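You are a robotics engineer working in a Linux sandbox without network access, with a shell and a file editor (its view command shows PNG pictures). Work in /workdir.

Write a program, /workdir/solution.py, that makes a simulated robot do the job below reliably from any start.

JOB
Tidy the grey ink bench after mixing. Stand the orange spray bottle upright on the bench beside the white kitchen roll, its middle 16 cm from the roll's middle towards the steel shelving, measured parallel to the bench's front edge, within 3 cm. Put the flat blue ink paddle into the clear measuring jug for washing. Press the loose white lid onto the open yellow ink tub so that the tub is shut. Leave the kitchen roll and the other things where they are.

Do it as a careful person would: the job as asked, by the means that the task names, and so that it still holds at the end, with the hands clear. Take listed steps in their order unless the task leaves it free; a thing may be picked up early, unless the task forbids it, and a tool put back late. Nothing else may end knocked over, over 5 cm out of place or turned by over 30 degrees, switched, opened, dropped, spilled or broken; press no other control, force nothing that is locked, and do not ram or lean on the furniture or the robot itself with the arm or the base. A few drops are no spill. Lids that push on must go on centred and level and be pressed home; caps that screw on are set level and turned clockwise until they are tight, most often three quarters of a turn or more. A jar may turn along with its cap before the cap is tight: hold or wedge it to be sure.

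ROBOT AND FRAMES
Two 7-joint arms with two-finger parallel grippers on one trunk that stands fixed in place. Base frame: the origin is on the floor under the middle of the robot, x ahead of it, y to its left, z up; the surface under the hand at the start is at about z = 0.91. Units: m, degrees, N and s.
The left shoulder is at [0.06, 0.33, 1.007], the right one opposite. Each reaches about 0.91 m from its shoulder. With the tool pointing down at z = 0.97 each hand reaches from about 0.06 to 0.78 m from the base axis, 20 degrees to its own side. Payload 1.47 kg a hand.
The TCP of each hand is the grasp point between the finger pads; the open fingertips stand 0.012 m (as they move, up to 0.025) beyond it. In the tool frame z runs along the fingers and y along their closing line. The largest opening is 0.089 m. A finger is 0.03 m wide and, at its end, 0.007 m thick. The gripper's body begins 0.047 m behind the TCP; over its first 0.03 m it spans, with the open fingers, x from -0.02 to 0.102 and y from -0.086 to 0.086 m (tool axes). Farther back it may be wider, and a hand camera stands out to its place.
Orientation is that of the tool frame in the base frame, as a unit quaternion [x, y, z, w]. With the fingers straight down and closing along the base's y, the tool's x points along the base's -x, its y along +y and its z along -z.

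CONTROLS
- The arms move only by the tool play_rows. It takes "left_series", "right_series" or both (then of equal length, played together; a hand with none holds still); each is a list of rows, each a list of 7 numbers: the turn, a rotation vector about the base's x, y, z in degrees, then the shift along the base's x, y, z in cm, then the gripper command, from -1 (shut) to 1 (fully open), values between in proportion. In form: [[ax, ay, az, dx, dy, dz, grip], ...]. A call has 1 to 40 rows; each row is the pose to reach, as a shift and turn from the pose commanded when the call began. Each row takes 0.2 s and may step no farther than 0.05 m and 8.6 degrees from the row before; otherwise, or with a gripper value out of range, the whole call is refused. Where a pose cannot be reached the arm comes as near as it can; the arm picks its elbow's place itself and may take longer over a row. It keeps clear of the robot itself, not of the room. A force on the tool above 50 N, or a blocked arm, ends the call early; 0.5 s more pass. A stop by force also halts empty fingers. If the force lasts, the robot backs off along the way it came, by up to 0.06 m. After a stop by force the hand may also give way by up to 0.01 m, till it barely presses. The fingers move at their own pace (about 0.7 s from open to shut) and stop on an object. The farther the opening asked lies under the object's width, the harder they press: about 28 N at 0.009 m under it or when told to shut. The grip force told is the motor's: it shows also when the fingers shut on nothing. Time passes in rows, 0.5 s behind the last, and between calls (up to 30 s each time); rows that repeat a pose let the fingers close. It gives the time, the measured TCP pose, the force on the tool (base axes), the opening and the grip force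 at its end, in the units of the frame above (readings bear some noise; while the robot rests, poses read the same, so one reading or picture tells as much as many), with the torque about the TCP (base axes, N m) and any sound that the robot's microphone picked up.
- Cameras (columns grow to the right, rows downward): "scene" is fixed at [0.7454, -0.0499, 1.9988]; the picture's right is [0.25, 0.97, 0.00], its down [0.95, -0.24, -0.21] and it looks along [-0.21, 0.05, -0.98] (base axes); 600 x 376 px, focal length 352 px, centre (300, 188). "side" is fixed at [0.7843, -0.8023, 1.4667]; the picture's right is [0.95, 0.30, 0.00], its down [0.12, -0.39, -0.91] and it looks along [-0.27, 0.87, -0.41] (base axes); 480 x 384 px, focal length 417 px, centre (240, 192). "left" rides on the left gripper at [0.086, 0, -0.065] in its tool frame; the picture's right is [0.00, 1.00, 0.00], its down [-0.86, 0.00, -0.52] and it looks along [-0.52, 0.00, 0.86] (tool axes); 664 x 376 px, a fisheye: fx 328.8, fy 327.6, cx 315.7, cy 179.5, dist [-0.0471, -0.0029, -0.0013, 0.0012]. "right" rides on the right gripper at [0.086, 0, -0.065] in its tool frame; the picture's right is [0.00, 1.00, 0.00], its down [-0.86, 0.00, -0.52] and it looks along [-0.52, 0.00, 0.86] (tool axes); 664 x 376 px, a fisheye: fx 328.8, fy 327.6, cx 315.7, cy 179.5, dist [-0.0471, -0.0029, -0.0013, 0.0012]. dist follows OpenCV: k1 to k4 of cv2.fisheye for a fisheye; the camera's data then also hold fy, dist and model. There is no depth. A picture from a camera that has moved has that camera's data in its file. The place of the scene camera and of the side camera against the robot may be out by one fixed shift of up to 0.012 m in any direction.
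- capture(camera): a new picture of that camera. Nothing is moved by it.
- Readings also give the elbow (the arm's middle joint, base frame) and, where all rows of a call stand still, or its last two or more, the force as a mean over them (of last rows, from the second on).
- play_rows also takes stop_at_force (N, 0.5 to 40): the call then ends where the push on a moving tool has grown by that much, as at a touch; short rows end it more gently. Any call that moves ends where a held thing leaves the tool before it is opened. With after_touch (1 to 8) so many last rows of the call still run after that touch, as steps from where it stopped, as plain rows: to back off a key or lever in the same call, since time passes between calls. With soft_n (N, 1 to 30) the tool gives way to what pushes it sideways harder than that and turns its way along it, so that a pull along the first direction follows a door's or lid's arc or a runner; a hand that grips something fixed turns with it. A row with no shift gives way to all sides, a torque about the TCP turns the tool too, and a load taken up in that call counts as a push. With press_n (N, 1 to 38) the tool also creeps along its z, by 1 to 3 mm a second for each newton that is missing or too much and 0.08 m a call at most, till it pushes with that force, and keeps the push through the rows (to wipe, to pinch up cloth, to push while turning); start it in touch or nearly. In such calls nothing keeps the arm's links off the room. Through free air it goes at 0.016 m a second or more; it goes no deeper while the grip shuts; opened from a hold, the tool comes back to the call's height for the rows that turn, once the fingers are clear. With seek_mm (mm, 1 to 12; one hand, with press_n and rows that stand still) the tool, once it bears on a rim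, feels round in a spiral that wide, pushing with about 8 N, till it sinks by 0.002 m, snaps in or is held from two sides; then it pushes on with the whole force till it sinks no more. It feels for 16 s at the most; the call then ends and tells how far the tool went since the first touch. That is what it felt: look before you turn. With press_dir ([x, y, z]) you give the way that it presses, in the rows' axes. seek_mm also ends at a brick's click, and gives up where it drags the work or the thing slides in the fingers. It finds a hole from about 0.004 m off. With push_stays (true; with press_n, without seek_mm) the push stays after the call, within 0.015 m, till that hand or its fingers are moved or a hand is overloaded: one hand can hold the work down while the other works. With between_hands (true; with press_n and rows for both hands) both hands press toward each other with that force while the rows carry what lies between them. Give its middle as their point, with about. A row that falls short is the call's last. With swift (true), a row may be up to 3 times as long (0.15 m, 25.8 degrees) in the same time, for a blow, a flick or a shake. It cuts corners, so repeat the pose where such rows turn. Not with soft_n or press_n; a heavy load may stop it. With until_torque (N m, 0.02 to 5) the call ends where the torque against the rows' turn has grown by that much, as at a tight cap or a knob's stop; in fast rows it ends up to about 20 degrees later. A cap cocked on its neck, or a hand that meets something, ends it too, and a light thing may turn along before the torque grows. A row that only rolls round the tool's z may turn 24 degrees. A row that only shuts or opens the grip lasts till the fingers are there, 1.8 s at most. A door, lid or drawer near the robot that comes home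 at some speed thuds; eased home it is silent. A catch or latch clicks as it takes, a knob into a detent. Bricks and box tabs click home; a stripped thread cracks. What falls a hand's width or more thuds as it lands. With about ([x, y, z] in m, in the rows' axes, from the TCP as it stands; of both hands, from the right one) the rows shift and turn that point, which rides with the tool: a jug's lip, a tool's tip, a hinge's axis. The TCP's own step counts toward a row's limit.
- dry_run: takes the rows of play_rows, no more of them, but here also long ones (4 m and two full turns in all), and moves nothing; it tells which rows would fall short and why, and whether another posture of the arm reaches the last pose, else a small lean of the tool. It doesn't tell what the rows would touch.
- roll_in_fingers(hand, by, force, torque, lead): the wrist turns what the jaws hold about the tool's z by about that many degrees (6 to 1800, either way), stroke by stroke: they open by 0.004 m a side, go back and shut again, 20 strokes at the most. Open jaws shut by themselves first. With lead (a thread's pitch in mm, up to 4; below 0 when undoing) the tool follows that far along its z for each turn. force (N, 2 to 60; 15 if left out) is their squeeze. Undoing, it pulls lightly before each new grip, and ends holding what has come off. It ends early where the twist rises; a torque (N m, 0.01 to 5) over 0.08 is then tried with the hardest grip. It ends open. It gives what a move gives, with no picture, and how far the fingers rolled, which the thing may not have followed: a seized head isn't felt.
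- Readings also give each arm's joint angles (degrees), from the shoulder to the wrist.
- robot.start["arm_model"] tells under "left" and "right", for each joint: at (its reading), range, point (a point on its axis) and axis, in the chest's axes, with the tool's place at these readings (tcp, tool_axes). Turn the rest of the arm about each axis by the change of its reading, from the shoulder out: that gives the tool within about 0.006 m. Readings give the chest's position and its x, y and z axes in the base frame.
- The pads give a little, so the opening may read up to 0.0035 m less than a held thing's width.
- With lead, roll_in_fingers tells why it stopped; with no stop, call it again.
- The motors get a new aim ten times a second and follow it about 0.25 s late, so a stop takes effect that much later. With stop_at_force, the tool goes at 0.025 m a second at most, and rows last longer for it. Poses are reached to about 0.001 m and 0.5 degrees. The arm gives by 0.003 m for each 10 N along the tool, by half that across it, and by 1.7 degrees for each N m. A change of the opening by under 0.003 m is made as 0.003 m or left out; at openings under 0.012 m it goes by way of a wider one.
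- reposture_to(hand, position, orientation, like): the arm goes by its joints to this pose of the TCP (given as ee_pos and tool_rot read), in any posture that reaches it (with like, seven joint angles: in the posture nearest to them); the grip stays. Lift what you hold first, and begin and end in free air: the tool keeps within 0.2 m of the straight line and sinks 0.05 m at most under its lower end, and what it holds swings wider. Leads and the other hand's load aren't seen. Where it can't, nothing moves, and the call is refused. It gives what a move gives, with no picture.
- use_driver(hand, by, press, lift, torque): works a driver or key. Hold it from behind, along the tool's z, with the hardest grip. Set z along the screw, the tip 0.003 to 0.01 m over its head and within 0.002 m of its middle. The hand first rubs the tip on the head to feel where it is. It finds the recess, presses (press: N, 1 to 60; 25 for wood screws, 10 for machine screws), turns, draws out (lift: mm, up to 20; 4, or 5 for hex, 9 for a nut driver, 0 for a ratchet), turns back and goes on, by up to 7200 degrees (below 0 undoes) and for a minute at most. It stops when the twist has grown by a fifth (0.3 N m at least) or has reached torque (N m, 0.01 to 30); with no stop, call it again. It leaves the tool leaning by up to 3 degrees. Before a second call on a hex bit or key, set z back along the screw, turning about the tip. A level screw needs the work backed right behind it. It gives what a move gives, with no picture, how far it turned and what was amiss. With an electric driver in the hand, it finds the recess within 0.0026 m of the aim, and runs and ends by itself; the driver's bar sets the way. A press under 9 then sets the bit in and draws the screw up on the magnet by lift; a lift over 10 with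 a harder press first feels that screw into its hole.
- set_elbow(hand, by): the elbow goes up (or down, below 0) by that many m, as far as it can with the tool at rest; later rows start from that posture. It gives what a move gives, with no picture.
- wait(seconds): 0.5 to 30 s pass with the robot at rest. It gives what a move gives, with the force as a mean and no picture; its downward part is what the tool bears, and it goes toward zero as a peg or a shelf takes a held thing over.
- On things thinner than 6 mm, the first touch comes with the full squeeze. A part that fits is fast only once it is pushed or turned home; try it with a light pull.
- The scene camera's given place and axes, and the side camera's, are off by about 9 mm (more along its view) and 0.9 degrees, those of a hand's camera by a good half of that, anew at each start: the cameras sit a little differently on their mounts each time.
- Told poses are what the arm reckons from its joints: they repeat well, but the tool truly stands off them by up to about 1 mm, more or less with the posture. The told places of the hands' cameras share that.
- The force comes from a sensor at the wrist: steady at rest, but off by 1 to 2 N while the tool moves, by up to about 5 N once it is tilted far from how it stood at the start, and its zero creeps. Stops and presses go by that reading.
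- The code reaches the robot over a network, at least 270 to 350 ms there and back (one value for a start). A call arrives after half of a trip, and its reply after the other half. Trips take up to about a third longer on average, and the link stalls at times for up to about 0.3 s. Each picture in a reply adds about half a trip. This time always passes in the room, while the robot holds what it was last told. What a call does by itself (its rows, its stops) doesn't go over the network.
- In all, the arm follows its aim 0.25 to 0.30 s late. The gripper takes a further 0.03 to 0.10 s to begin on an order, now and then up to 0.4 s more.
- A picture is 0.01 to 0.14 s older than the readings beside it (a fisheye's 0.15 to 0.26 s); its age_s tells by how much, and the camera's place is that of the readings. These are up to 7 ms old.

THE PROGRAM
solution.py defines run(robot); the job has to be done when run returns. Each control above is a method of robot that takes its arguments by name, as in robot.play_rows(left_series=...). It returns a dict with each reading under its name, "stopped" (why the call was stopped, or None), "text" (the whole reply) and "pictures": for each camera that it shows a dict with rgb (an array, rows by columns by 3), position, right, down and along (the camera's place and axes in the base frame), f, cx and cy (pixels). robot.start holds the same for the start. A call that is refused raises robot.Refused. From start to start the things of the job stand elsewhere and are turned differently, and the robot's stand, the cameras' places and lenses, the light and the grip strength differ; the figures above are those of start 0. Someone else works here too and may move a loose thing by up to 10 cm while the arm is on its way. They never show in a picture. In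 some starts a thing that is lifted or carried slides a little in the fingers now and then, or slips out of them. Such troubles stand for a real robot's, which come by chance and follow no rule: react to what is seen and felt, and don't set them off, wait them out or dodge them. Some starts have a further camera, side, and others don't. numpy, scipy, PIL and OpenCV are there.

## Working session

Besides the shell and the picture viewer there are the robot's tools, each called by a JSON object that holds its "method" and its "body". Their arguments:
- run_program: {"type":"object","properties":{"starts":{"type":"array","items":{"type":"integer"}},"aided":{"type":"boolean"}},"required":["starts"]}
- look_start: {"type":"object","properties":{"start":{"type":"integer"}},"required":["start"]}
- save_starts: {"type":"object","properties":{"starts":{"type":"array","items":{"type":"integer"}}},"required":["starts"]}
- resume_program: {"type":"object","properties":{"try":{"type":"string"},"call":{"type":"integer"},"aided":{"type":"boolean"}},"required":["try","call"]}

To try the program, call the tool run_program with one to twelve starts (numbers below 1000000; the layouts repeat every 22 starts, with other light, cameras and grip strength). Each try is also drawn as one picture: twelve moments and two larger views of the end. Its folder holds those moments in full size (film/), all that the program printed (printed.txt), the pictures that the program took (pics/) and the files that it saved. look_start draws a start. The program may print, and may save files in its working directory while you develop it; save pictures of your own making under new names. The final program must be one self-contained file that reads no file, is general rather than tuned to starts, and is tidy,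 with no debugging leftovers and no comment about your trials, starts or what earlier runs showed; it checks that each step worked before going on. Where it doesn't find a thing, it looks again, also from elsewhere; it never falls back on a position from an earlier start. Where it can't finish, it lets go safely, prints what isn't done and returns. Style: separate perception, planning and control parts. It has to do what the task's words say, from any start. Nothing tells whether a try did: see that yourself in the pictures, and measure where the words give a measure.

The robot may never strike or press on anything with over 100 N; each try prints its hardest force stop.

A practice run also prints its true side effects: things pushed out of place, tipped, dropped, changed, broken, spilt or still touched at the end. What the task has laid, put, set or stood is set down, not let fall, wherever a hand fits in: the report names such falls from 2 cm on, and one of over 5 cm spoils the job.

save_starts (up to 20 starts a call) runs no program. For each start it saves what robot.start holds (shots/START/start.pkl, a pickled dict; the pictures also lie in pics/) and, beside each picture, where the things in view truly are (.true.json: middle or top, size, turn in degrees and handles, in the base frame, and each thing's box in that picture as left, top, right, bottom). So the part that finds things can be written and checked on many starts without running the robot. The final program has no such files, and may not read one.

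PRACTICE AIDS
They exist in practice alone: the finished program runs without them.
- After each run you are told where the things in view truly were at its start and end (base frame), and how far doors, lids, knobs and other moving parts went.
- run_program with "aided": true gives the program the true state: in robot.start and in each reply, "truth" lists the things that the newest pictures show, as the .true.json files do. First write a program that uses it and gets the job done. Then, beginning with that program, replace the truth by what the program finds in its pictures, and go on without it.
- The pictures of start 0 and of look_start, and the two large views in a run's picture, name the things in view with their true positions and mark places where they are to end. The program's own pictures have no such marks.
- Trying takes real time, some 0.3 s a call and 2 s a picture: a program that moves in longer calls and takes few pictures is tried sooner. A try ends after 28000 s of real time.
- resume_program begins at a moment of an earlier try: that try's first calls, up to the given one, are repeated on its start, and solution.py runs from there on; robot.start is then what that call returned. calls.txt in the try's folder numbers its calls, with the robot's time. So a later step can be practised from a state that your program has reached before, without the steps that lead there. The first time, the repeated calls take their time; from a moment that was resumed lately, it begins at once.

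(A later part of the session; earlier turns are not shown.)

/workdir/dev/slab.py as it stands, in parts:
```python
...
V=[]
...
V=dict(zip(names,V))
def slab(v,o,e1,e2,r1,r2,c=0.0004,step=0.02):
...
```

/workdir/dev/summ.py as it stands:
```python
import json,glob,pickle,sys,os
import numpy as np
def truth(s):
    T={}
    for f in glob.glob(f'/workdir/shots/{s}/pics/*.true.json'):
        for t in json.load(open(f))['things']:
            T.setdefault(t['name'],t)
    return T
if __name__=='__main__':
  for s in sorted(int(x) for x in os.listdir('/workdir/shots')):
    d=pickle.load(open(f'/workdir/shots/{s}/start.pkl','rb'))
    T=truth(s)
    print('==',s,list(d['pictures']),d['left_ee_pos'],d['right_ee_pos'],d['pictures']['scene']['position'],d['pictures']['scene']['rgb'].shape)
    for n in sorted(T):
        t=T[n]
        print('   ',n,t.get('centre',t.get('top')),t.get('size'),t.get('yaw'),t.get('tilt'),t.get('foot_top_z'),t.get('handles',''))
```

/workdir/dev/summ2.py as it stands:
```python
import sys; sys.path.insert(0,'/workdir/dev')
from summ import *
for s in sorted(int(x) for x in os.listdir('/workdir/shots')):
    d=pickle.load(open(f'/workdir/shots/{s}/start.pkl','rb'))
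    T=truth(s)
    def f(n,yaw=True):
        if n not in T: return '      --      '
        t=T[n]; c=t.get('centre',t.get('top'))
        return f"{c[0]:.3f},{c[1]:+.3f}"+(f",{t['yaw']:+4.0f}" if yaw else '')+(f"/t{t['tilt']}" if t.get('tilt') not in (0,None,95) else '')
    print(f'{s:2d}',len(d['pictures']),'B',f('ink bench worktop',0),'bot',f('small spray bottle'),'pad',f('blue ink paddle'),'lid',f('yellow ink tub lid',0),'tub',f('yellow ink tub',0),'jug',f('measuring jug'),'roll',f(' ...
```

```bash
cd /workdir; ls; ls dev runs; cat dev/base0.py; cat dev/kin1.py
```

```text
dev
pics
runs
shots
solution.py
start0
dev:
a.png
b.png
base0.py
cal.py
e1.py
e2.py
e3.py
e4.py
e5.py
e6.py
e7.py
e8.py
geo.py
k0.py
kin1.py
m0.png
m1.png
m2.png
m3.png
mont.py
ov.py
slab.py
summ.py
summ2.py
t.py
v003.pkl

runs:
003_start0
004_start0
005_start0
006_start0
007_start0
008_start0
009_start0
010_start0
010_start1
010_start10
010_start2
010_start3
010_start4
010_start5
010_start6
010_start7
010_start8
010_start9
import numpy as np, pickle
from scipy.spatial.transform import Rotation as Rot
def unit(v):
    v=np.asarray(v,float); return v/np.linalg.norm(v)
def frame(z,xh):
    z=unit(z); x=np.asarray(xh,float); x=unit(x-z*(x@z)); return np.c_[x,np.cross(z,x),z]
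CAMP=np.array([0.086,0,-0.065]); CAMA=unit([-0.52,0,0.856])
def look_pose(eye,target,up):
    """tool pose for camera at eye looking at target, picture-up towards `up` (tool x side)"""
    a=unit(np.subtract(target,eye)); u=np.asarray(up,float); u=unit(u-a*(u@a))
    Cw=np.c_[u,np.cross(a,u),a]
    ut=np.array([CAMA[2],0,-CAMA[0]])
    Ct=np.c_[ut,np.cross(CAMA,ut),CAMA]
    R=Cw@Ct.T
    return np.asarray(eye)-R@CAMP,R
class Bot:
    def __init__(s,robot):
        s.r=robot; s.last=robot.start; s.grip={'left':1,'right':1}; s.log=[]
    def pose(s,h):
        return np.array(s.last[h+'_ee_pos']),Rot.from_quat(s.last[h+'_tool_rot']).as_matrix()
    def rows(s,h,p,R,grip=None,step=0.04,ang=7,n=None):
        p0,R0=s.pose(h); rv=Rot.from_matrix(R@R0.T).as_rotvec(degrees=True); d=np.asarray(p)-p0
        if grip is not None: s.grip[h]=grip
        n=n or int(max(1,np.ceil(np.linalg.norm(d)/step),np.ceil(np.linalg.norm(rv)/ang)))
        return [list(map(float,np.r_[rv*k/n,d*100*k/n,s.grip[h]])) for k in range(1,n+1)]
    def move(s,h,p,R,grip=None,step=0.04,ang=7,**kw):
        s.last=s.r.play_rows(**{h+'_series':s.rows(h,p,R,grip,step,ang)},**kw)
        p1,R1=s.pose(h)
        0 and print("move",h,np.round(p,3),'err',np.round((p1-p)*1000,1),np.round(Rot.from_matrix(R@R1.T).magnitude()*57.3,1),s.last['stopped'],s.last[h+'_joint angles'],list(s.last.get('pictures',{})))
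        return s.last
    def repost(s,h,p,R,like=None):
        kw={} if like is None else {'like':list(map(float,like))}
        try:
            s.last=s.r.reposture_to(hand=h,position=list(map(float,p)),orientation=list(map(float,Rot.from_matrix(R).as_quat())),**kw)
        except s.r.Refused as e:
            print('refused',e); return None
        p1,R1=s.pose(h)
        print('repost',h,np.round(p,3),'err',np.round((p1-p)*1000,1),s.last['stopped'],s.last[h+'_joint angles'],s.last['time_s'])
        return s.last
    def snap(s,cam,tag=''):
        r=s.r.capture(camera=cam)
        s.log.append((tag,cam,r['pictures'][cam],{k:v for k,v in s.last.items() if k not in('pictures',)}))
        return r
    def save(s,name='log.pkl'):
        pickle.dump(s.log,open(name,'wb'))
def both(b,PL,RL,PR,RR,step=0.04,n=None,**kw):
    n=n or max(len(b.rows('left',PL,RL,step=step)),len(b.rows('right',PR,RR,step=step)))
    r=b.last=b.r.play_rows(left_series=b.rows('left',PL,RL,n=n),right_series=b.rows('right',PR,RR,n=n),**kw)
    show(r); return r
def show(r):
    print('  t',r['time_s'],'L',r['left_ee_pos'],r['left_force'],'R',r['right_ee_pos'],r['right_force'],r['stopped'],{k:v for k,v in r.items() if not k.startswith(('left_','right_','chest','left j','right j')) and k not in('text','truth','pictures','stopped','time_s')})
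def tr(b,name,cam='side'):
    r=b.snap(cam)
    for t in r['truth']:
        if t['name']==name: print('   TRUE',name,t['centre'],t['yaw'],t['tilt'],t['foot_top_z']); return t
class Kin:
    def __init__(s,m,chest):
        P=np.array(m['point'])+chest;A=np.array([unit(a) for a in m['axis']]);tcp=np.array(m['tcp'])+chest;T=np.array(m['tool_axes']).T
        for i in range(7):
            R=Rot.from_rotvec(-A[i]*np.radians(m['at'][i])).as_matrix()
            P[i+1:]=(P[i+1:]-P[i])@R.T+P[i]; A[i+1:]=A[i+1:]@R.T; tcp=R@(tcp-P[i])+P[i]; T=R@T
        s.P,s.A,s.tcp,s.T=P,A,tcp,Rot.from_matrix(T).as_matrix(); s.lim=np.radians(m['range'])
        s.K=np.array([np.cross(np.eye(3),a) for a in A]); s.K2=s.K@s.K
    def fk(s,q):
        n=len(q);Rs=np.empty((n,8,3,3));ps=np.empty((n,8,3));R=np.eye(3);p=s.P[0]
        for i in range(7):
            if i: p=p+R@(s.P[i]-s.P[i-1])
            R=R@(np.eye(3)+np.sin(q[:,i,None,None])*s.K[i]+(1-np.cos(q[:,i,None,None]))*s.K2[i])
            Rs[:,i]=R;ps[:,i]=p
        ps[:,7]=p+R@(s.tcp-s.P[6]);Rs[:,7]=R@s.T
        return ps,Rs
    def ik(s,p,R,q,it=60):
        q=np.array(q,float)
        for _ in range(it):
            ps,Rs=s.fk(q); ax=np.einsum('nijk,ik->nij',Rs[:,:7],s.A)
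            e=np.c_[p-ps[:,7],0.25*Rot.from_matrix(R@Rs[:,7].transpose(0,2,1)).as_rotvec()]
            J=np.concatenate([np.cross(ax,ps[:,7:]-ps[:,:7]),0.25*ax],2)
            dq=(J@np.linalg.solve(J.transpose(0,2,1)@J+1e-4*np.eye(6),e[...,None]))[...,0]
            dq*=np.minimum(1,0.3/(np.abs(dq).max(1,keepdims=True)+1e-9))
            q=np.clip(q+dq,s.lim[:,0]+0.05,s.lim[:,1]-0.05)
        return q,np.linalg.norm(e,axis=1)
def solve(k,p,R,pref=(0,0,0,90,0,60,0),w=(0.3,0.3,1,0.3,1,0.3,0.3)):
    rng=np.random.default_rng(0); q0=np.radians(pref)+rng.normal(size=(60,7))*0.6*np.linspace(0,1.5,60)[:,None]
    q,e=k.ik(np.array(p),R,q0); c=(((np.degrees(q)-pref)*w)**2).sum(1)+1e9*(e>1e-3)
    i=c.argmin(); return np.degrees(q[i]) if e[i]<1e-3 else None
```

```bash
cd /workdir; cat dev/geo.py; cat dev/cal.py; cat dev/e8.py; python3 dev/summ2.py
```

```text
import numpy as np, cv2, pickle
from scipy.spatial.transform import Rotation as Rot
np.set_printoptions(precision=4,suppress=True,linewidth=170)
def unit(v):
    v=np.asarray(v,float); return v/np.linalg.norm(v,axis=-1,keepdims=True)
class View:
    def __init__(s,pic):
        s.rgb=np.ascontiguousarray(pic['rgb']); s.pos=np.array(pic['position'],float)
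        U,_,V=np.linalg.svd(np.c_[pic['right'],pic['down'],pic['along']]); s.R=U@V
        s.f=np.array([pic['f'],pic.get('fy',pic['f'])]); s.c=np.array([pic['cx'],pic['cy']])
        s.k=np.array(pic['dist']) if pic.get('model')=='fisheye' else None
    def project(s,P):
        c=(np.asarray(P)-s.pos)@s.R
        if s.k is None: return c[...,:2]/np.maximum(c[...,2:],1e-3)*s.f+s.c
        r=np.hypot(c[...,0],c[...,1])+1e-12; t=np.arctan2(r,c[...,2]); t2=t*t
        d=t*(1+t2*(s.k[0]+t2*(s.k[1]+t2*(s.k[2]+t2*s.k[3]))))
        return c[...,:2]*(d/r)[...,None]*s.f+s.c
    def rays(s,uv):
        m=(np.asarray(uv,float)-s.c)/s.f
        if s.k is None: return unit(np.concatenate([m,np.ones_like(m[...,:1])],-1))@s.R.T
        d=np.linalg.norm(m,axis=-1)+1e-12; t=d.copy()
        for _ in range(8):
            t2=t*t; t=d/(1+t2*(s.k[0]+t2*(s.k[1]+t2*(s.k[2]+t2*s.k[3]))))
        return np.concatenate([m*(np.sin(t)/d)[...,None],np.cos(t)[...,None]],-1)@s.R.T
    def on_plane(s,uv,z):
        d=s.rays(uv); return s.pos+d*((z-s.pos[2])/d[...,2:])
class Kin:
    def __init__(s,m,chest):
        P=np.array(m['point'])+chest;A=unit(m['axis']);tcp=np.array(m['tcp'])+chest;T=np.array(m['tool_axes']).T
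        for i in range(7):
            R=Rot.from_rotvec(-A[i]*np.radians(m['at'][i])).as_matrix()
            P[i+1:]=(P[i+1:]-P[i])@R.T+P[i]; A[i+1:]=A[i+1:]@R.T; tcp=R@(tcp-P[i])+P[i]; T=R@T
        s.P,s.A,s.tcp,s.T=P,A,tcp,T
    def frames(s,q):
        R=np.eye(3);p=s.P[0].copy();out=[]
        for i in range(7):
            if i: p=p+R@(s.P[i]-s.P[i-1])
            R=R@Rot.from_rotvec(s.A[i]*np.radians(q[i])).as_matrix(); out.append((p,R))
        out.append((p+R@(s.tcp-s.P[6]),R@s.T)); return out
def draw_sphere(img,v,c,r,col,k=1):
    d=unit(c-v.pos); a=unit(np.cross(d,[0.1,0.2,1])); b=np.cross(d,a); t=np.linspace(0,6.283,24)
    if d@v.R[:,2]<0.2: return
    uv=v.project(c+r*(np.outer(np.cos(t),a)+np.outer(np.sin(t),b)))
    cv2.polylines(img,[np.int32((uv+0.5)*k*16-8)],True,col,1,cv2.LINE_AA,4)
import sys; sys.path.insert(0,'/workdir/dev')
from geo import *
from scipy.optimize import least_squares
import time
Z=0.91; CELL=0.0015
GX=np.arange(0.18,1.04,CELL); GY=np.arange(-0.70,0.80,CELL)
def grid(z): 
    return np.stack(np.broadcast_arrays(GX[:,None],GY[None,:],z),-1).astype(np.float32)
class V2(View):
    def __init__(s,cam,pic):
        super().__init__(pic); s.cam=cam; s.pos0=s.pos.copy(); s.R0=s.R.copy()
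        h,w=s.rgb.shape[:2]; s.ok=np.ones((h,w),np.uint8)
        if s.k is not None:
            yy,xx=np.mgrid[:h,:w]; s.ok[np.hypot((xx-s.c[0])/s.f[0],(yy-s.c[1])/s.f[1])>0.98]=0
            dark=cv2.morphologyEx((s.rgb.max(2)<45).astype(np.uint8),cv2.MORPH_OPEN,np.ones((15,15)))
            s.ok[cv2.dilate(dark,np.ones((13,13)))>0]=0
    def correct(s,d):
        s.pos=s.pos0+s.R0@d[:3]; s.R=s.R0@Rot.from_rotvec(d[3:]).as_matrix()
    def ortho(s,z=Z):
        P=grid(z); uv=s.project(P).astype(np.float32)
        im=cv2.remap(s.rgb,uv[...,0],uv[...,1],cv2.INTER_LINEAR)
        ok=cv2.remap(s.ok,uv[...,0],uv[...,1],cv2.INTER_NEAREST)
        d=P-s.pos; ok[(d**2).sum(-1)/(-d[...,2])/s.f[0]>0.006]=0
        return im,ok
    def texture(s):
        im,ok=s.ortho(); L=np.log(cv2.GaussianBlur(im.astype(np.float32),(0,0),0.8)+10); L-=cv2.GaussianBlur(L,(0,0),7)
        s.tex=L; s.tok=cv2.erode(ok,np.ones((27,27)))
        g=np.linalg.norm(L,axis=2)
        c=cv2.goodFeaturesToTrack(g,160,0.02,14,mask=s.tok,blockSize=7); s.feat=np.zeros((0,2),int) if c is None else c[:,0].astype(int)
def match(a,b,reach):
    H=11; A=[];B=[]
    for j,i in a.feat:
        if not b.tok[i,j] or min(i,j,len(GX)-1-i,len(GY)-1-j)<H+reach: continue
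        r=cv2.matchTemplate(b.tex[i-H-reach:i+H+reach+1,j-H-reach:j+H+reach+1],a.tex[i-H:i+H+1,j-H:j+H+1],cv2.TM_CCOEFF_NORMED)
        m,n=np.unravel_index(r.argmax(),r.shape)
        if r[m,n]<0.8 or min(m,n)==0 or max(m,n)==2*reach: continue
        di=0.5*(r[m-1,n]-r[m+1,n])/(r[m-1,n]-2*r[m,n]+r[m+1,n]); dj=0.5*(r[m,n-1]-r[m,n+1])/(r[m,n-1]-2*r[m,n]+r[m,n+1])
        A.append([GX[i],GY[j],Z]); B.append([GX[i]+(m-reach+di)*CELL,GY[j]+(n-reach+dj)*CELL,Z])
    if len(A)<4: return None
    return a,b,unit(np.array(A)-a.pos)@a.R,unit(np.array(B)-b.pos)@b.R
def adjust(views,M,x0=None,sz=0.005):
    cams=sorted({v.cam for v in views}); sig=np.r_[np.concatenate([[0.004]*3+[0.007]*3 if c in('left','right') else [0.012]*3+[0.014]*3 for c in cams]),sz]
    def res(x,prior=True):
        x=x*sig
        for v in views: v.correct(x[6*cams.index(v.cam):][:6])
        out=[]
        for a,b,ra,rb in M:
            da,db=ra@a.R.T,rb@b.R.T; ta=(Z+x[-1]-a.pos[2])/da[:,2]; tb=(Z+x[-1]-b.pos[2])/db[:,2]
            e=(a.pos+da*ta[:,None]-b.pos-db*tb[:,None])[:,:2]
            out.append((e/(0.0004+0.3*np.hypot(ta/da[:,2]/a.f[0],tb/db[:,2]/b.f[0]))[:,None]).ravel())
        return np.concatenate(out+([x/sig] if prior else []))
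    x=np.zeros(len(sig)) if x0 is None else x0
    for fs in (8,2,1): x=least_squares(res,x,loss='cauchy',f_scale=fs,max_nfev=15).x
    r=res(x,False); print('n',len(r)//2,'med',np.median(np.abs(r)),'in',np.mean(np.abs(r)<2))
    for i,c in enumerate(cams): print(c,(x*sig)[6*i:6*i+3]*1000,np.degrees((x*sig)[6*i+3:6*i+6]))
    print('dz',x[-1]*sz); return x
def calibrate(views,sz=0.005):
    x=None
    for reach in (26,4):
        for v in views: v.texture()
        M=[m for i,a in enumerate(views) for b in views[:i] for m in [match(a,b,reach)] if m]
        x=adjust(views,M,x,sz)
if __name__=='__main__':
    L=pickle.load(open('runs/003_start0/log.pkl','rb')); d=pickle.load(open('shots/0/start.pkl','rb'))
    views=[V2(c,p) for c,p in d['pictures'].items()]+[V2(c,p) for t,c,p,s in L if t in('lid','pad','tub','bot','bot2','roll','jug','jug2','jug3','bot3','shut')]
    t=time.time(); calibrate(views); print(time.time()-t)
    for v in views: del v.tex,v.tok
    pickle.dump([v.__dict__ for v in views],open('dev/v003.pkl','wb'))
    ims=[v.ortho() for v in views]; W=sum(i*(o[...,None]*1.0) for i,o in ims)/(sum(o*1.0 for i,o in ims)[...,None]+1e-6)
    cv2.imwrite('dev/a.png',cv2.resize(W[...,::-1],None,fx=1.5,fy=1.5))
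def tilted(t,yaw=0):
    return Rot.from_euler('yz',[-t,yaw],degrees=True).as_matrix()@frame([0,0,-1],[1,0,0])
def run(robot):
    b=Bot(robot); d=robot.start
    K={h:Kin(d['arm_model'][h],np.array(d['chest position'])) for h in('left','right')}
    T={t['name']+str(t.get('centre',[0])[0] if t['name']=='mixing cup' else ''):t for t in d['truth']}
    def snap(c,tag):
        for t in b.snap(c,tag)['truth']: T[t['name']+str(t.get('centre',[0])[0] if t['name']=='mixing cup' else '')]=t
    for h,s in(('left',1),('right',-1)):
        p,R=[0.40,0.33*s,1.31],tilted(42)
        b.repost(h,p,R,like=solve(K[h],p,R))
    for c in('left','right','scene','side'): snap(c,'home')
    both(b,[0.62,0.36,1.31],tilted(35,15),[0.60,-0.10,1.31],tilted(48,20))
    for c in('left','right'): snap(c,'s2')
    both(b,[0.60,0.10,1.31],tilted(48,-20),[0.62,-0.34,1.31],tilted(35,-10))
    for c in('left','right'): snap(c,'s3')
    pickle.dump(dict(start=d,log=b.log,truth=T),open('survey.pkl','wb'))
 0 4 B 0.638,+0.050 bot 0.826,-0.002,+105 pad 0.363,+0.080, +90 lid 0.478,+0.070 tub 0.391,-0.145 jug 0.717,-0.242,+179 roll 0.652,+0.391 br 0.637,-0.014, +89
 1 4 B 0.688,+0.050 bot 0.867,+0.133, +91 pad 0.435,+0.203, +90 lid 0.550,+0.193 tub 0.500,-0.159 jug 0.885,-0.122,-101 roll       --       br       --      
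 2 4 B 0.588,+0.100 bot 0.767,+0.215, +91 pad 0.335,+0.285, +90 lid 0.450,+0.275 tub 0.365,-0.076 jug 0.544,-0.081, -50 roll       --       br       --      
 3 4 B 0.638,+0.050 bot 0.817,+0.127, +91 pad 0.385,+0.197, +90 lid 0.500,+0.187 tub 0.531,+0.041 jug 0.622,-0.200,+168 roll       --       br       --      
 4 4 B 0.538,+0.050 bot 0.726,+0.045, +56/t57 pad 0.285,+0.131, +90 lid 0.400,+0.121 tub 0.413,-0.124 jug 0.730,-0.032,-156 roll 0.528,+0.404 br 0.554,+0.037, +92
 5 4 B 0.588,+0.100 bot 0.767,+0.163, +91 pad 0.340,+0.253, +95 lid 0.450,+0.223 tub 0.389,-0.090 jug 0.631,-0.103, -70 roll       --       br       --      
 6 4 B 0.588,+0.050 bot 0.767,+0.121, +91 pad 0.335,+0.191, +90 lid 0.450,+0.181 tub 0.371,-0.089 jug 0.569,-0.103, +97 roll       --       br       --      
 7 4 B 0.588,+0.000 bot 0.767,+0.024, +91 pad 0.335,+0.094, +90 lid 0.450,+0.084 tub 0.405,-0.223 jug 0.821,-0.274,+136 roll       --       br       --      
 8 4 B 0.588,+0.050 bot 0.767,+0.135, +91 pad 0.334,+0.265, +83 lid 0.450,+0.195 tub 0.356,-0.020 jug 0.818,-0.021, -34 roll       --       br       --      
 9 4 B 0.688,+0.050 bot 0.867,+0.077, +91 pad 0.520,+0.365, -81 lid 0.550,+0.137 tub 0.482,-0.140 jug 0.709,-0.194, -42 roll       --       br       --      
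10 4 B 0.638,+0.050 bot 0.816,-0.053, +81 pad 0.373,+0.245, -77 lid 0.500,+0.020 tub 0.470,-0.110 jug 0.820,-0.182, +60 roll       --       br       --      
11 4 B 0.638,+0.000 bot 0.817,+0.072, +91 pad 0.363,+0.202, +83 lid 0.500,+0.132 tub 0.438,-0.070 jug 0.839,-0.224,-122 roll       --       br       --      
12 4 B 0.638,+0.100 bot 0.817,+0.143, +91 pad 0.385,+0.213, +90 lid 0.500,+0.203 tub 0.375,-0.038 jug 0.570,-0.122,  -3 roll       --       br       --      
13 4 B 0.638,+0.050 bot 0.817,+0.093, +91 pad 0.477,+0.346,-179 lid 0.500,+0.153 tub 0.514,-0.105 jug 0.762,-0.132, +88 roll       --       br       --      
14 4 B 0.588,+0.050 bot 0.790,+0.165,+159 pad 0.386,+0.438, +96 lid 0.450,+0.194 tub 0.336,-0.056 jug 0.837,+0.051,+105 roll 0.574,+0.436 br 0.609,+0.111, +89
15 4 B 0.638,+0.100 bot 0.817,+0.171, +91 pad 0.385,+0.241, +90 lid 0.500,+0.231 tub 0.506,+0.080 jug 0.478,-0.157,+105 roll       --       br       --      
16 4 B 0.688,+0.100 bot 0.867,+0.110, +91 pad 0.514,+0.382, +63 lid       --       tub 0.525,-0.152 jug 0.849,-0.153, +70 roll       --       br       --      
17 4 B 0.588,+0.050 bot 0.767,+0.132, +91 pad 0.335,+0.202, +90 lid 0.450,+0.192 tub 0.327,-0.138 jug 0.767,-0.203, -81 roll       --       br 0.609,+0.108, +89
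18 4 B 0.688,+0.050 bot 0.867,+0.107, +91 pad 0.409,+0.306, -81 lid 0.550,+0.167 tub 0.483,-0.065 jug 0.827,-0.134, -82 roll       --       br       --      
19 4 B 0.638,+0.000 bot 0.823,+0.282, -70 pad 0.472,+0.397, +58 lid 0.416,+0.197 tub 0.389,-0.007 jug 0.810,+0.016, -96 roll       --       br 0.565,+0.093,+128
20 4 B 0.638,+0.050 bot 0.817,+0.106, +91 pad 0.385,+0.176, +90 lid       --       tub 0.499,-0.086 jug 0.830,-0.087,-151 roll       --       br       --      
21 4 B 0.588,+0.100 bot 0.767,+0.210, +91 pad 0.314,+0.295, +89 lid 0.450,+0.270 tub 0.470,+0.115 jug 0.460,-0.113,  -8 roll       --       br 0.609,+0.186, +89
22 4 B 0.638,+0.050 bot 0.826,-0.002,+105 pad 0.363,+0.080, +90 lid 0.478,+0.070 tub 0.391,-0.145 jug 0.717,-0.242,+179 roll 0.652,+0.391 br 0.637,-0.014, +89
23 4 B 0.688,+0.050 bot 0.867,+0.133, +91 pad 0.435,+0.203, +90 lid       --       tub 0.500,-0.159 jug 0.885,-0.122,-101 roll       --       br       --      
24 4 B 0.588,+0.100 bot 0.767,+0.215, +91 pad 0.335,+0.285, +90 lid       --       tub 0.365,-0.076 jug 0.544,-0.081, -50 roll       --       br 0.609,+0.192, +89
25 4 B 0.638,+0.050 bot 0.817,+0.127, +91 pad 0.385,+0.197, +90 lid       --       tub 0.531,+0.041 jug 0.622,-0.200,+168 roll       --       br       --      
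26 4 B 0.538,+0.050 bot 0.726,+0.045, +56/t57 pad 0.285,+0.131, +90 lid 0.400,+0.121 tub 0.413,-0.124 jug 0.730,-0.032,-156 roll 0.528,+0.404 br 0.554,+0.037, +92
27 4 B 0.588,+0.100 bot 0.767,+0.163, +91 pad 0.340,+0.253, +95 lid 0.450,+0.223 tub 0.389,-0.090 jug 0.631,-0.103, -70 roll 0.577,+0.488 br       --      
28 4 B 0.588,+0.050 bot 0.767,+0.121, +91 pad 0.335,+0.191, +90 lid 0.450,+0.181 tub 0.371,-0.089 jug 0.569,-0.103, +97 roll       --       br       --      
29 4 B 0.588,+0.000 bot 0.767,+0.024, +91 pad 0.335,+0.094, +90 lid       --       tub 0.405,-0.223 jug 0.821,-0.273,+136 roll 0.597,+0.367 br       --      
30 4 B 0.588,+0.050 bot 0.767,+0.135, +91 pad 0.334,+0.265, +83 lid 0.450,+0.195 tub 0.356,-0.020 jug 0.818,-0.021, -34 roll       --       br       --      
31 4 B 0.688,+0.050 bot 0.867,+0.077, +91 pad 0.520,+0.365, -81 lid       --       tub 0.482,-0.140 jug 0.709,-0.194, -42 roll       --       br       --      
32 4 B 0.638,+0.050 bot 0.816,-0.053, +81 pad 0.373,+0.245, -77 lid 0.500,+0.020 tub 0.470,-0.110 jug 0.820,-0.182, +60 roll 0.630,+0.295 br       --      
33 4 B 0.638,+0.000 bot 0.817,+0.072, +91 pad 0.363,+0.202, +83 lid 0.500,+0.132 tub 0.438,-0.070 jug 0.839,-0.224,-122 roll       --       br       --      
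34 4 B 0.638,+0.100 bot 0.817,+0.143, +91 pad 0.385,+0.213, +90 lid       --       tub 0.375,-0.038 jug 0.570,-0.122,  -3 roll       --       br       --      
35 4 B 0.638,+0.050 bot 0.817,+0.093, +91 pad 0.477,+0.346,-179 lid 0.500,+0.153 tub 0.514,-0.105 jug 0.762,-0.132, +88 roll       --       br 0.659,+0.070, +89
36 4 B 0.588,+0.050 bot 0.790,+0.165,+159 pad 0.386,+0.438, +96 lid 0.450,+0.194 tub 0.336,-0.056 jug 0.837,+0.051,+105 roll 0.574,+0.436 br 0.609,+0.110, +89
37 4 B 0.638,+0.100 bot 0.817,+0.171, +91 pad 0.385,+0.241, +90 lid 0.500,+0.231 tub 0.506,+0.080 jug 0.478,-0.157,+105 roll       --       br 0.659,+0.147, +89
38 4 B 0.688,+0.100 bot 0.867,+0.110, +91 pad 0.514,+0.382, +63 lid 0.550,+0.170 tub 0.525,-0.152 jug 0.849,-0.153, +70 roll       --       br       --      
39 4 B 0.588,+0.050 bot 0.767,+0.132, +91 pad 0.335,+0.202, +90 lid 0.450,+0.192 tub 0.327,-0.138 jug 0.767,-0.203, -81 roll       --       br       --      
```

View /workdir/start0/pics/000_scene.png

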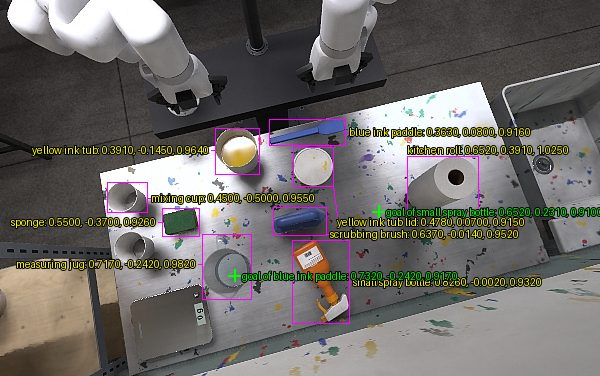

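View /workdir/start0/pics/000_side.png

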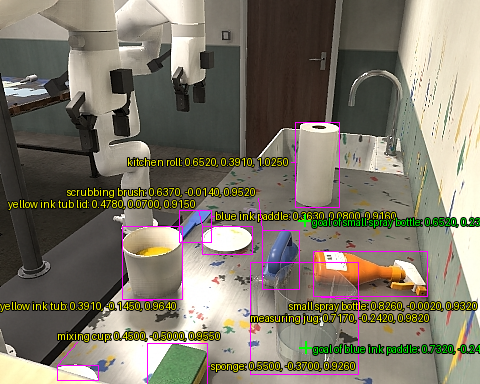

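```bash
cd /workdir; cat dev/mont.py; python3 -c "
import pickle,cv2,numpy as np
d=pickle.load(open('runs/010_start4/survey.pkl','rb'))
ims=[cv2.resize(p['rgb'][...,::-1],(664,376)) for t,c,p,s in d['log']]
print([(t,c) for t,c,p,s in d['log']])
cv2.imwrite('dev/a.png',np.vstack([np.hstack(ims[i:i+2]) for i in range(0,8,2)]))
for k,v in d['truth'].items(): print(k,v)
print(d['start']['arm_model']['left'])
print(d['start']['pictures']['left'].keys())
"; cat dev/slab.py
```

```text
import sys
from PIL import Image
def mont(files,out,cols=3,scale=1):
    ims=[Image.open(f).convert('RGB') for f in files]
    ims=[i.resize((int(i.width*scale),int(i.height*scale)),Image.LANCZOS) for i in ims]
    w=max(i.width for i in ims); h=max(i.height for i in ims)
    W=Image.new('RGB',(w*min(cols,len(ims)),h*((len(ims)+cols-1)//cols)))
    for k,i in enumerate(ims): W.paste(i,(w*(k%cols),h*(k//cols)))
    W.save(out)
if __name__=='__main__':
    mont(sys.argv[4:],sys.argv[1],int(sys.argv[2]),float(sys.argv[3]))
[('home', 'left'), ('home', 'right'), ('home', 'scene'), ('home', 'side'), ('s2', 'left'), ('s2', 'right'), ('s3', 'left'), ('s3', 'right')]
small spray bottle {'name': 'small spray bottle', 'centre': [0.726, 0.045, 1.003], 'size': [0.099, 0.052, 0.225], 'yaw': 56.0, 'tilt': 57, 'foot_top_z': [0.898, 1.109]}
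ink bench worktop {'name': 'ink bench worktop', 'top': [0.538, 0.05, 0.91], 'size': [1.292, 0.596], 'yaw': -90.0}
blue ink paddle {'name': 'blue ink paddle', 'centre': [0.285, 0.131, 0.916], 'size': [0.25, 0.044, 0.012], 'yaw': 90.0, 'tilt': 0, 'foot_top_z': [0.91, 0.922]}
measuring jug {'name': 'measuring jug', 'centre': [0.73, -0.032, 0.982], 'size': [0.173, 0.12, 0.145], 'yaw': -156.0, 'tilt': 0, 'foot_top_z': [0.91, 1.055], 'handles': [[0.656, -0.065, 0.99]]}
yellow ink tub {'name': 'yellow ink tub', 'centre': [0.413, -0.124, 0.964], 'size': [0.122, 0.122, 0.107], 'yaw': -25.0, 'tilt': 0, 'foot_top_z': [0.91, 1.017]}
yellow ink tub lid {'name': 'yellow ink tub lid', 'centre': [0.4, 0.121, 0.915], 'size': [0.13, 0.13, 0.01], 'yaw': 90.0, 'tilt': 0, 'foot_top_z': [0.91, 0.919]}
kitchen roll {'name': 'kitchen roll', 'centre': [0.528, 0.404, 1.025], 'size': [0.112, 0.112, 0.23], 'yaw': 90.0, 'tilt': 0, 'foot_top_z': [0.91, 1.14]}
scrubbing brush {'name': 'scrubbing brush', 'centre': [0.554, 0.037, 0.952], 'size': [0.163, 0.063, 0.084], 'yaw': 92.0, 'tilt': 0, 'foot_top_z': [0.91, 0.994], 'handles': [[0.554, 0.028, 0.985]]}
sponge {'name': 'sponge', 'centre': [0.45, -0.37, 0.926], 'corners': [[0.42, -0.325, 0.913], [0.42, -0.415, 0.913], [0.48, -0.415, 0.913], [0.48, -0.325, 0.939]], 'top_z': 0.942}
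mixing cup0.35 {'name': 'mixing cup', 'centre': [0.35, -0.5, 0.955], 'size': [0.089, 0.087, 0.09], 'yaw': 90.0, 'tilt': 0, 'foot_top_z': [0.91, 1.0]}
mixing cup0.5 {'name': 'mixing cup', 'centre': [0.5, -0.5, 0.955], 'size': [0.089, 0.087, 0.09], 'yaw': 90.0, 'tilt': 0, 'foot_top_z': [0.91, 1.0]}
small spray bottle trigger {'name': 'small spray bottle trigger', 'centre': [0.769, 0.019, 1.058], 'handles': [[0.761, 0.014, 1.059]], 'moves': 'turns', 'axis': [0.31, -0.74, -0.6], 'pivot': [0.79, 0.019, 1.068], 'now': -0.0, 'shut_open': [0.0, 20.0]}
kitchen scale tare button {'name': 'kitchen scale tare button', 'centre': [0.675, -0.364, 0.929], 'handles': [[0.675, -0.364, 0.931]], 'moves': 'slides', 'axis': [0.0, 0.0, -1.0], 'now': -0.0, 'shut_open': [0.0, 0.002]}
kitchen scale {'name': 'kitchen scale', 'centre': [0.73, -0.45, 0.919], 'size': [0.17, 0.22, 0.018], 'yaw': -180.0, 'tilt': 0, 'foot_top_z': [0.91, 0.928]}
{'at': [68.19, -21.38, -26.61, 87.62, -10.11, 111.37, -140.53], 'range': [[-175.0, 175.0], [-116.0, 118.0], [-175.0, 175.0], [-3.0, 181.0], [-175.0, 175.0], [-95.0, 178.0], [-175.0, 175.0]], 'point': [[0.06, 0.33, 0.0], [0.06, 0.33, 0.0], [0.0203, 0.4291, 0.2728], [0.0584, 0.3973, 0.29], [0.2918, 0.2227, 0.4858], [0.2918, 0.2227, 0.4858], [0.3505, 0.1744, 0.3888]], 'axis': [[0.0, 0.0, -1.0], [0.9285, 0.3714, 0.0], [0.1354, -0.3384, -0.9312], [0.6752, 0.7193, -0.1632], [-0.7189, 0.5921, -0.3642], [0.6357, 0.7719, 0.0002], [0.0, -0.0003, 1.0]], 'slides': [False, False, False, False, False, False, False], 'tcp': [0.3505, 0.1744, 0.239], 'tool_axes': [[-1.0, 0.0001, 0.0], [0.0001, 1.0, 0.0003], [0.0, 0.0003, -1.0]]}
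dict_keys(['position', 'right', 'down', 'along', 'f', 'cx', 'cy', 'fy', 'dist', 'model', 'age_s', 'rgb'])
import sys; sys.path.insert(0,'/workdir/dev')
from cal import *
V=[]
for d in pickle.load(open('dev/v003.pkl','rb')):
    v=V2.__new__(V2); v.__dict__.update(d); V.append(v)
names=['scene','right','left','side','shut','lid','pad','tub','bot','bot2','roll','jug','jug2','jug3','bot3']
V=dict(zip(names,V))
def slab(v,o,e1,e2,r1,r2,c=0.0004,step=0.02):
    a=np.arange(*r1,c); b=np.arange(*r2,c)[::-1]
    P=np.array(o)+a[None,:,None]*np.array(e1)+b[:,None,None]*np.array(e2)
    uv=v.project(P).astype(np.float32); im=cv2.remap(v.rgb,uv[...,0],uv[...,1],cv2.INTER_CUBIC)
    for t in np.arange(np.ceil(r1[0]/step)*step,r1[1]-1e-6,step):
        x=int(round((t-r1[0])/c)); im[::4,x]=(255,0,0) if abs(t)>1e-6 else (0,255,0)
    for t in np.arange(np.ceil(r2[0]/step)*step,r2[1]-1e-6,step):
        y=int(round((b[0]-t)/c)); im[min(y,len(b)-1),::4]=(255,0,0) if abs(t)>1e-6 else (0,255,0); cv2.putText(im,f'{t:.2f}',(0,y),0,0.4,(255,255,0))
    return im
if __name__=='__main__':
  a=np.radians(15); t=np.radians(5); ax=np.array([np.cos(a)*np.cos(t),np.sin(a)*np.cos(t),-np.sin(t)]); w=np.array([np.sin(a),-np.cos(a),0])
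  o=np.array([0.826,-0.002,0.932])
  r=[slab(V[n],o,w,ax,(-0.08,0.08),(-0.14,0.14)) for n in('bot','bot3','jug','roll')]
  r.append(slab(V['side'],o,-np.cross(ax,w),ax,(-0.06,0.06),(-0.14,0.14)))
  cv2.imwrite('dev/a.png',np.hstack(r)[...,::-1])
  r=[slab(V['pad'],[0.363,0.08,0.916],[1,0,0],[0,1,0],(-0.04,0.04),(-0.14,0.14))]
  r+=[slab(V['jug'],[0.732,-0.242,z],[0,-1,0],[1,0,0],(-0.08,0.08),(-0.14,0.14)) for z in (1.055,0.95)]
  r+=[slab(V['side'],[0.732,-0.242,0.91],[1,0.09,0],[0,0,1],(-0.13,0.1),(-0.08,0.20))]
  r+=[slab(V['side'],[0.391,-0.145,0.91],[0.86,0.51,0],[0,0,1],(-0.07,0.07),(-0.08,0.20))]
  cv2.imwrite('dev/b.png',np.hstack([x[:700] for x in r])[...,::-1])
```

View /workdir/dev/a.png

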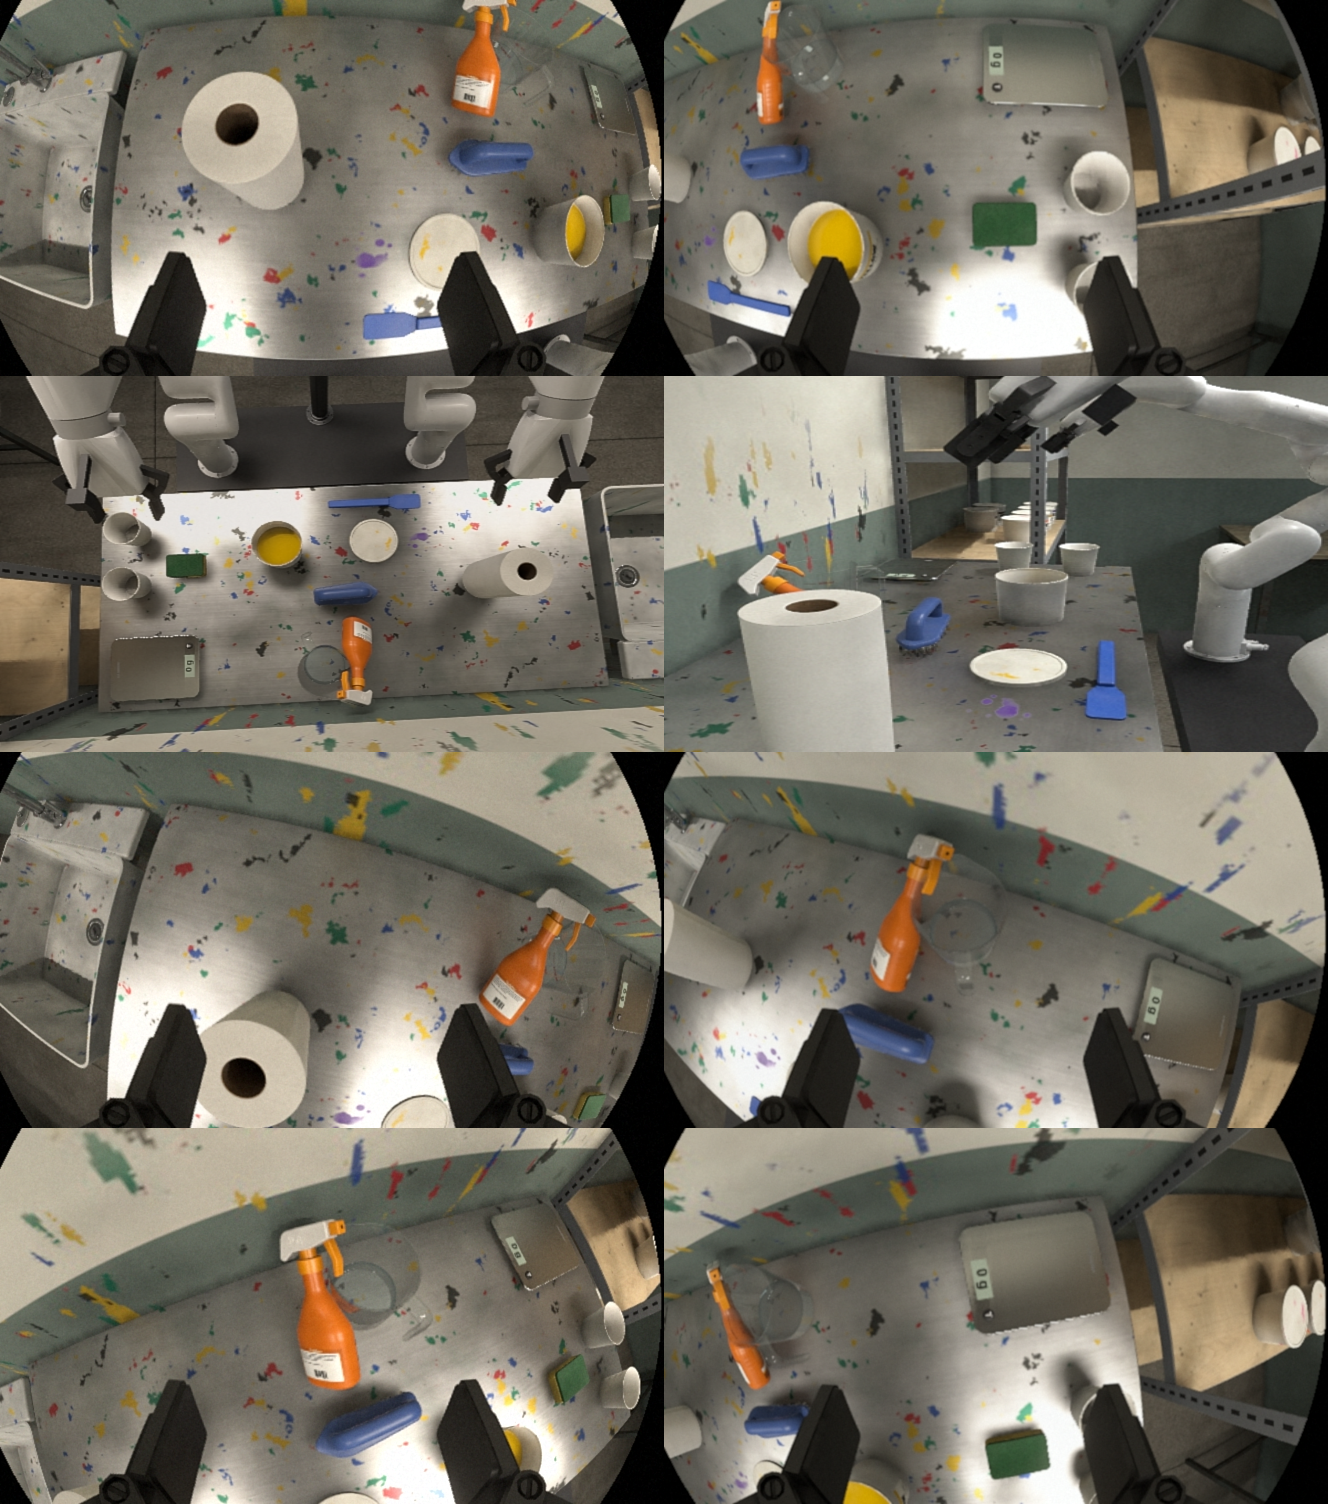

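```bash
cd /workdir; python3 dev/slab.py; cat > dev/t.py <<'E'
import sys; sys.path.insert(0,'/workdir/dev')
from slab import *
o=[0.637,-0.014,0.91]
r=[slab(V['side'],o,[1,0,0],[0,0,1],(-0.05,0.05),(-0.02,0.10),c=0.0003)]
r+=[slab(V[n],o,[0,1,0],[0,0,1],(-0.1,0.1),(-0.02,0.10),c=0.0003) for n in ('bot2',)]
r+=[slab(V[n],[0.637,-0.014,0.94],[0,1,0],[1,0,0],(-0.1,0.1),(-0.06,0.06),c=0.0003) for n in ('bot',)]
cv2.imwrite('dev/m0.png',np.hstack([x[:398] for x in r])[...,::-1])
E
python3 dev/t.py; python3 dev/mont.py dev/m1.png 1 0.9 dev/a.png dev/b.png dev/m0.png
```

```text
(no output)
```

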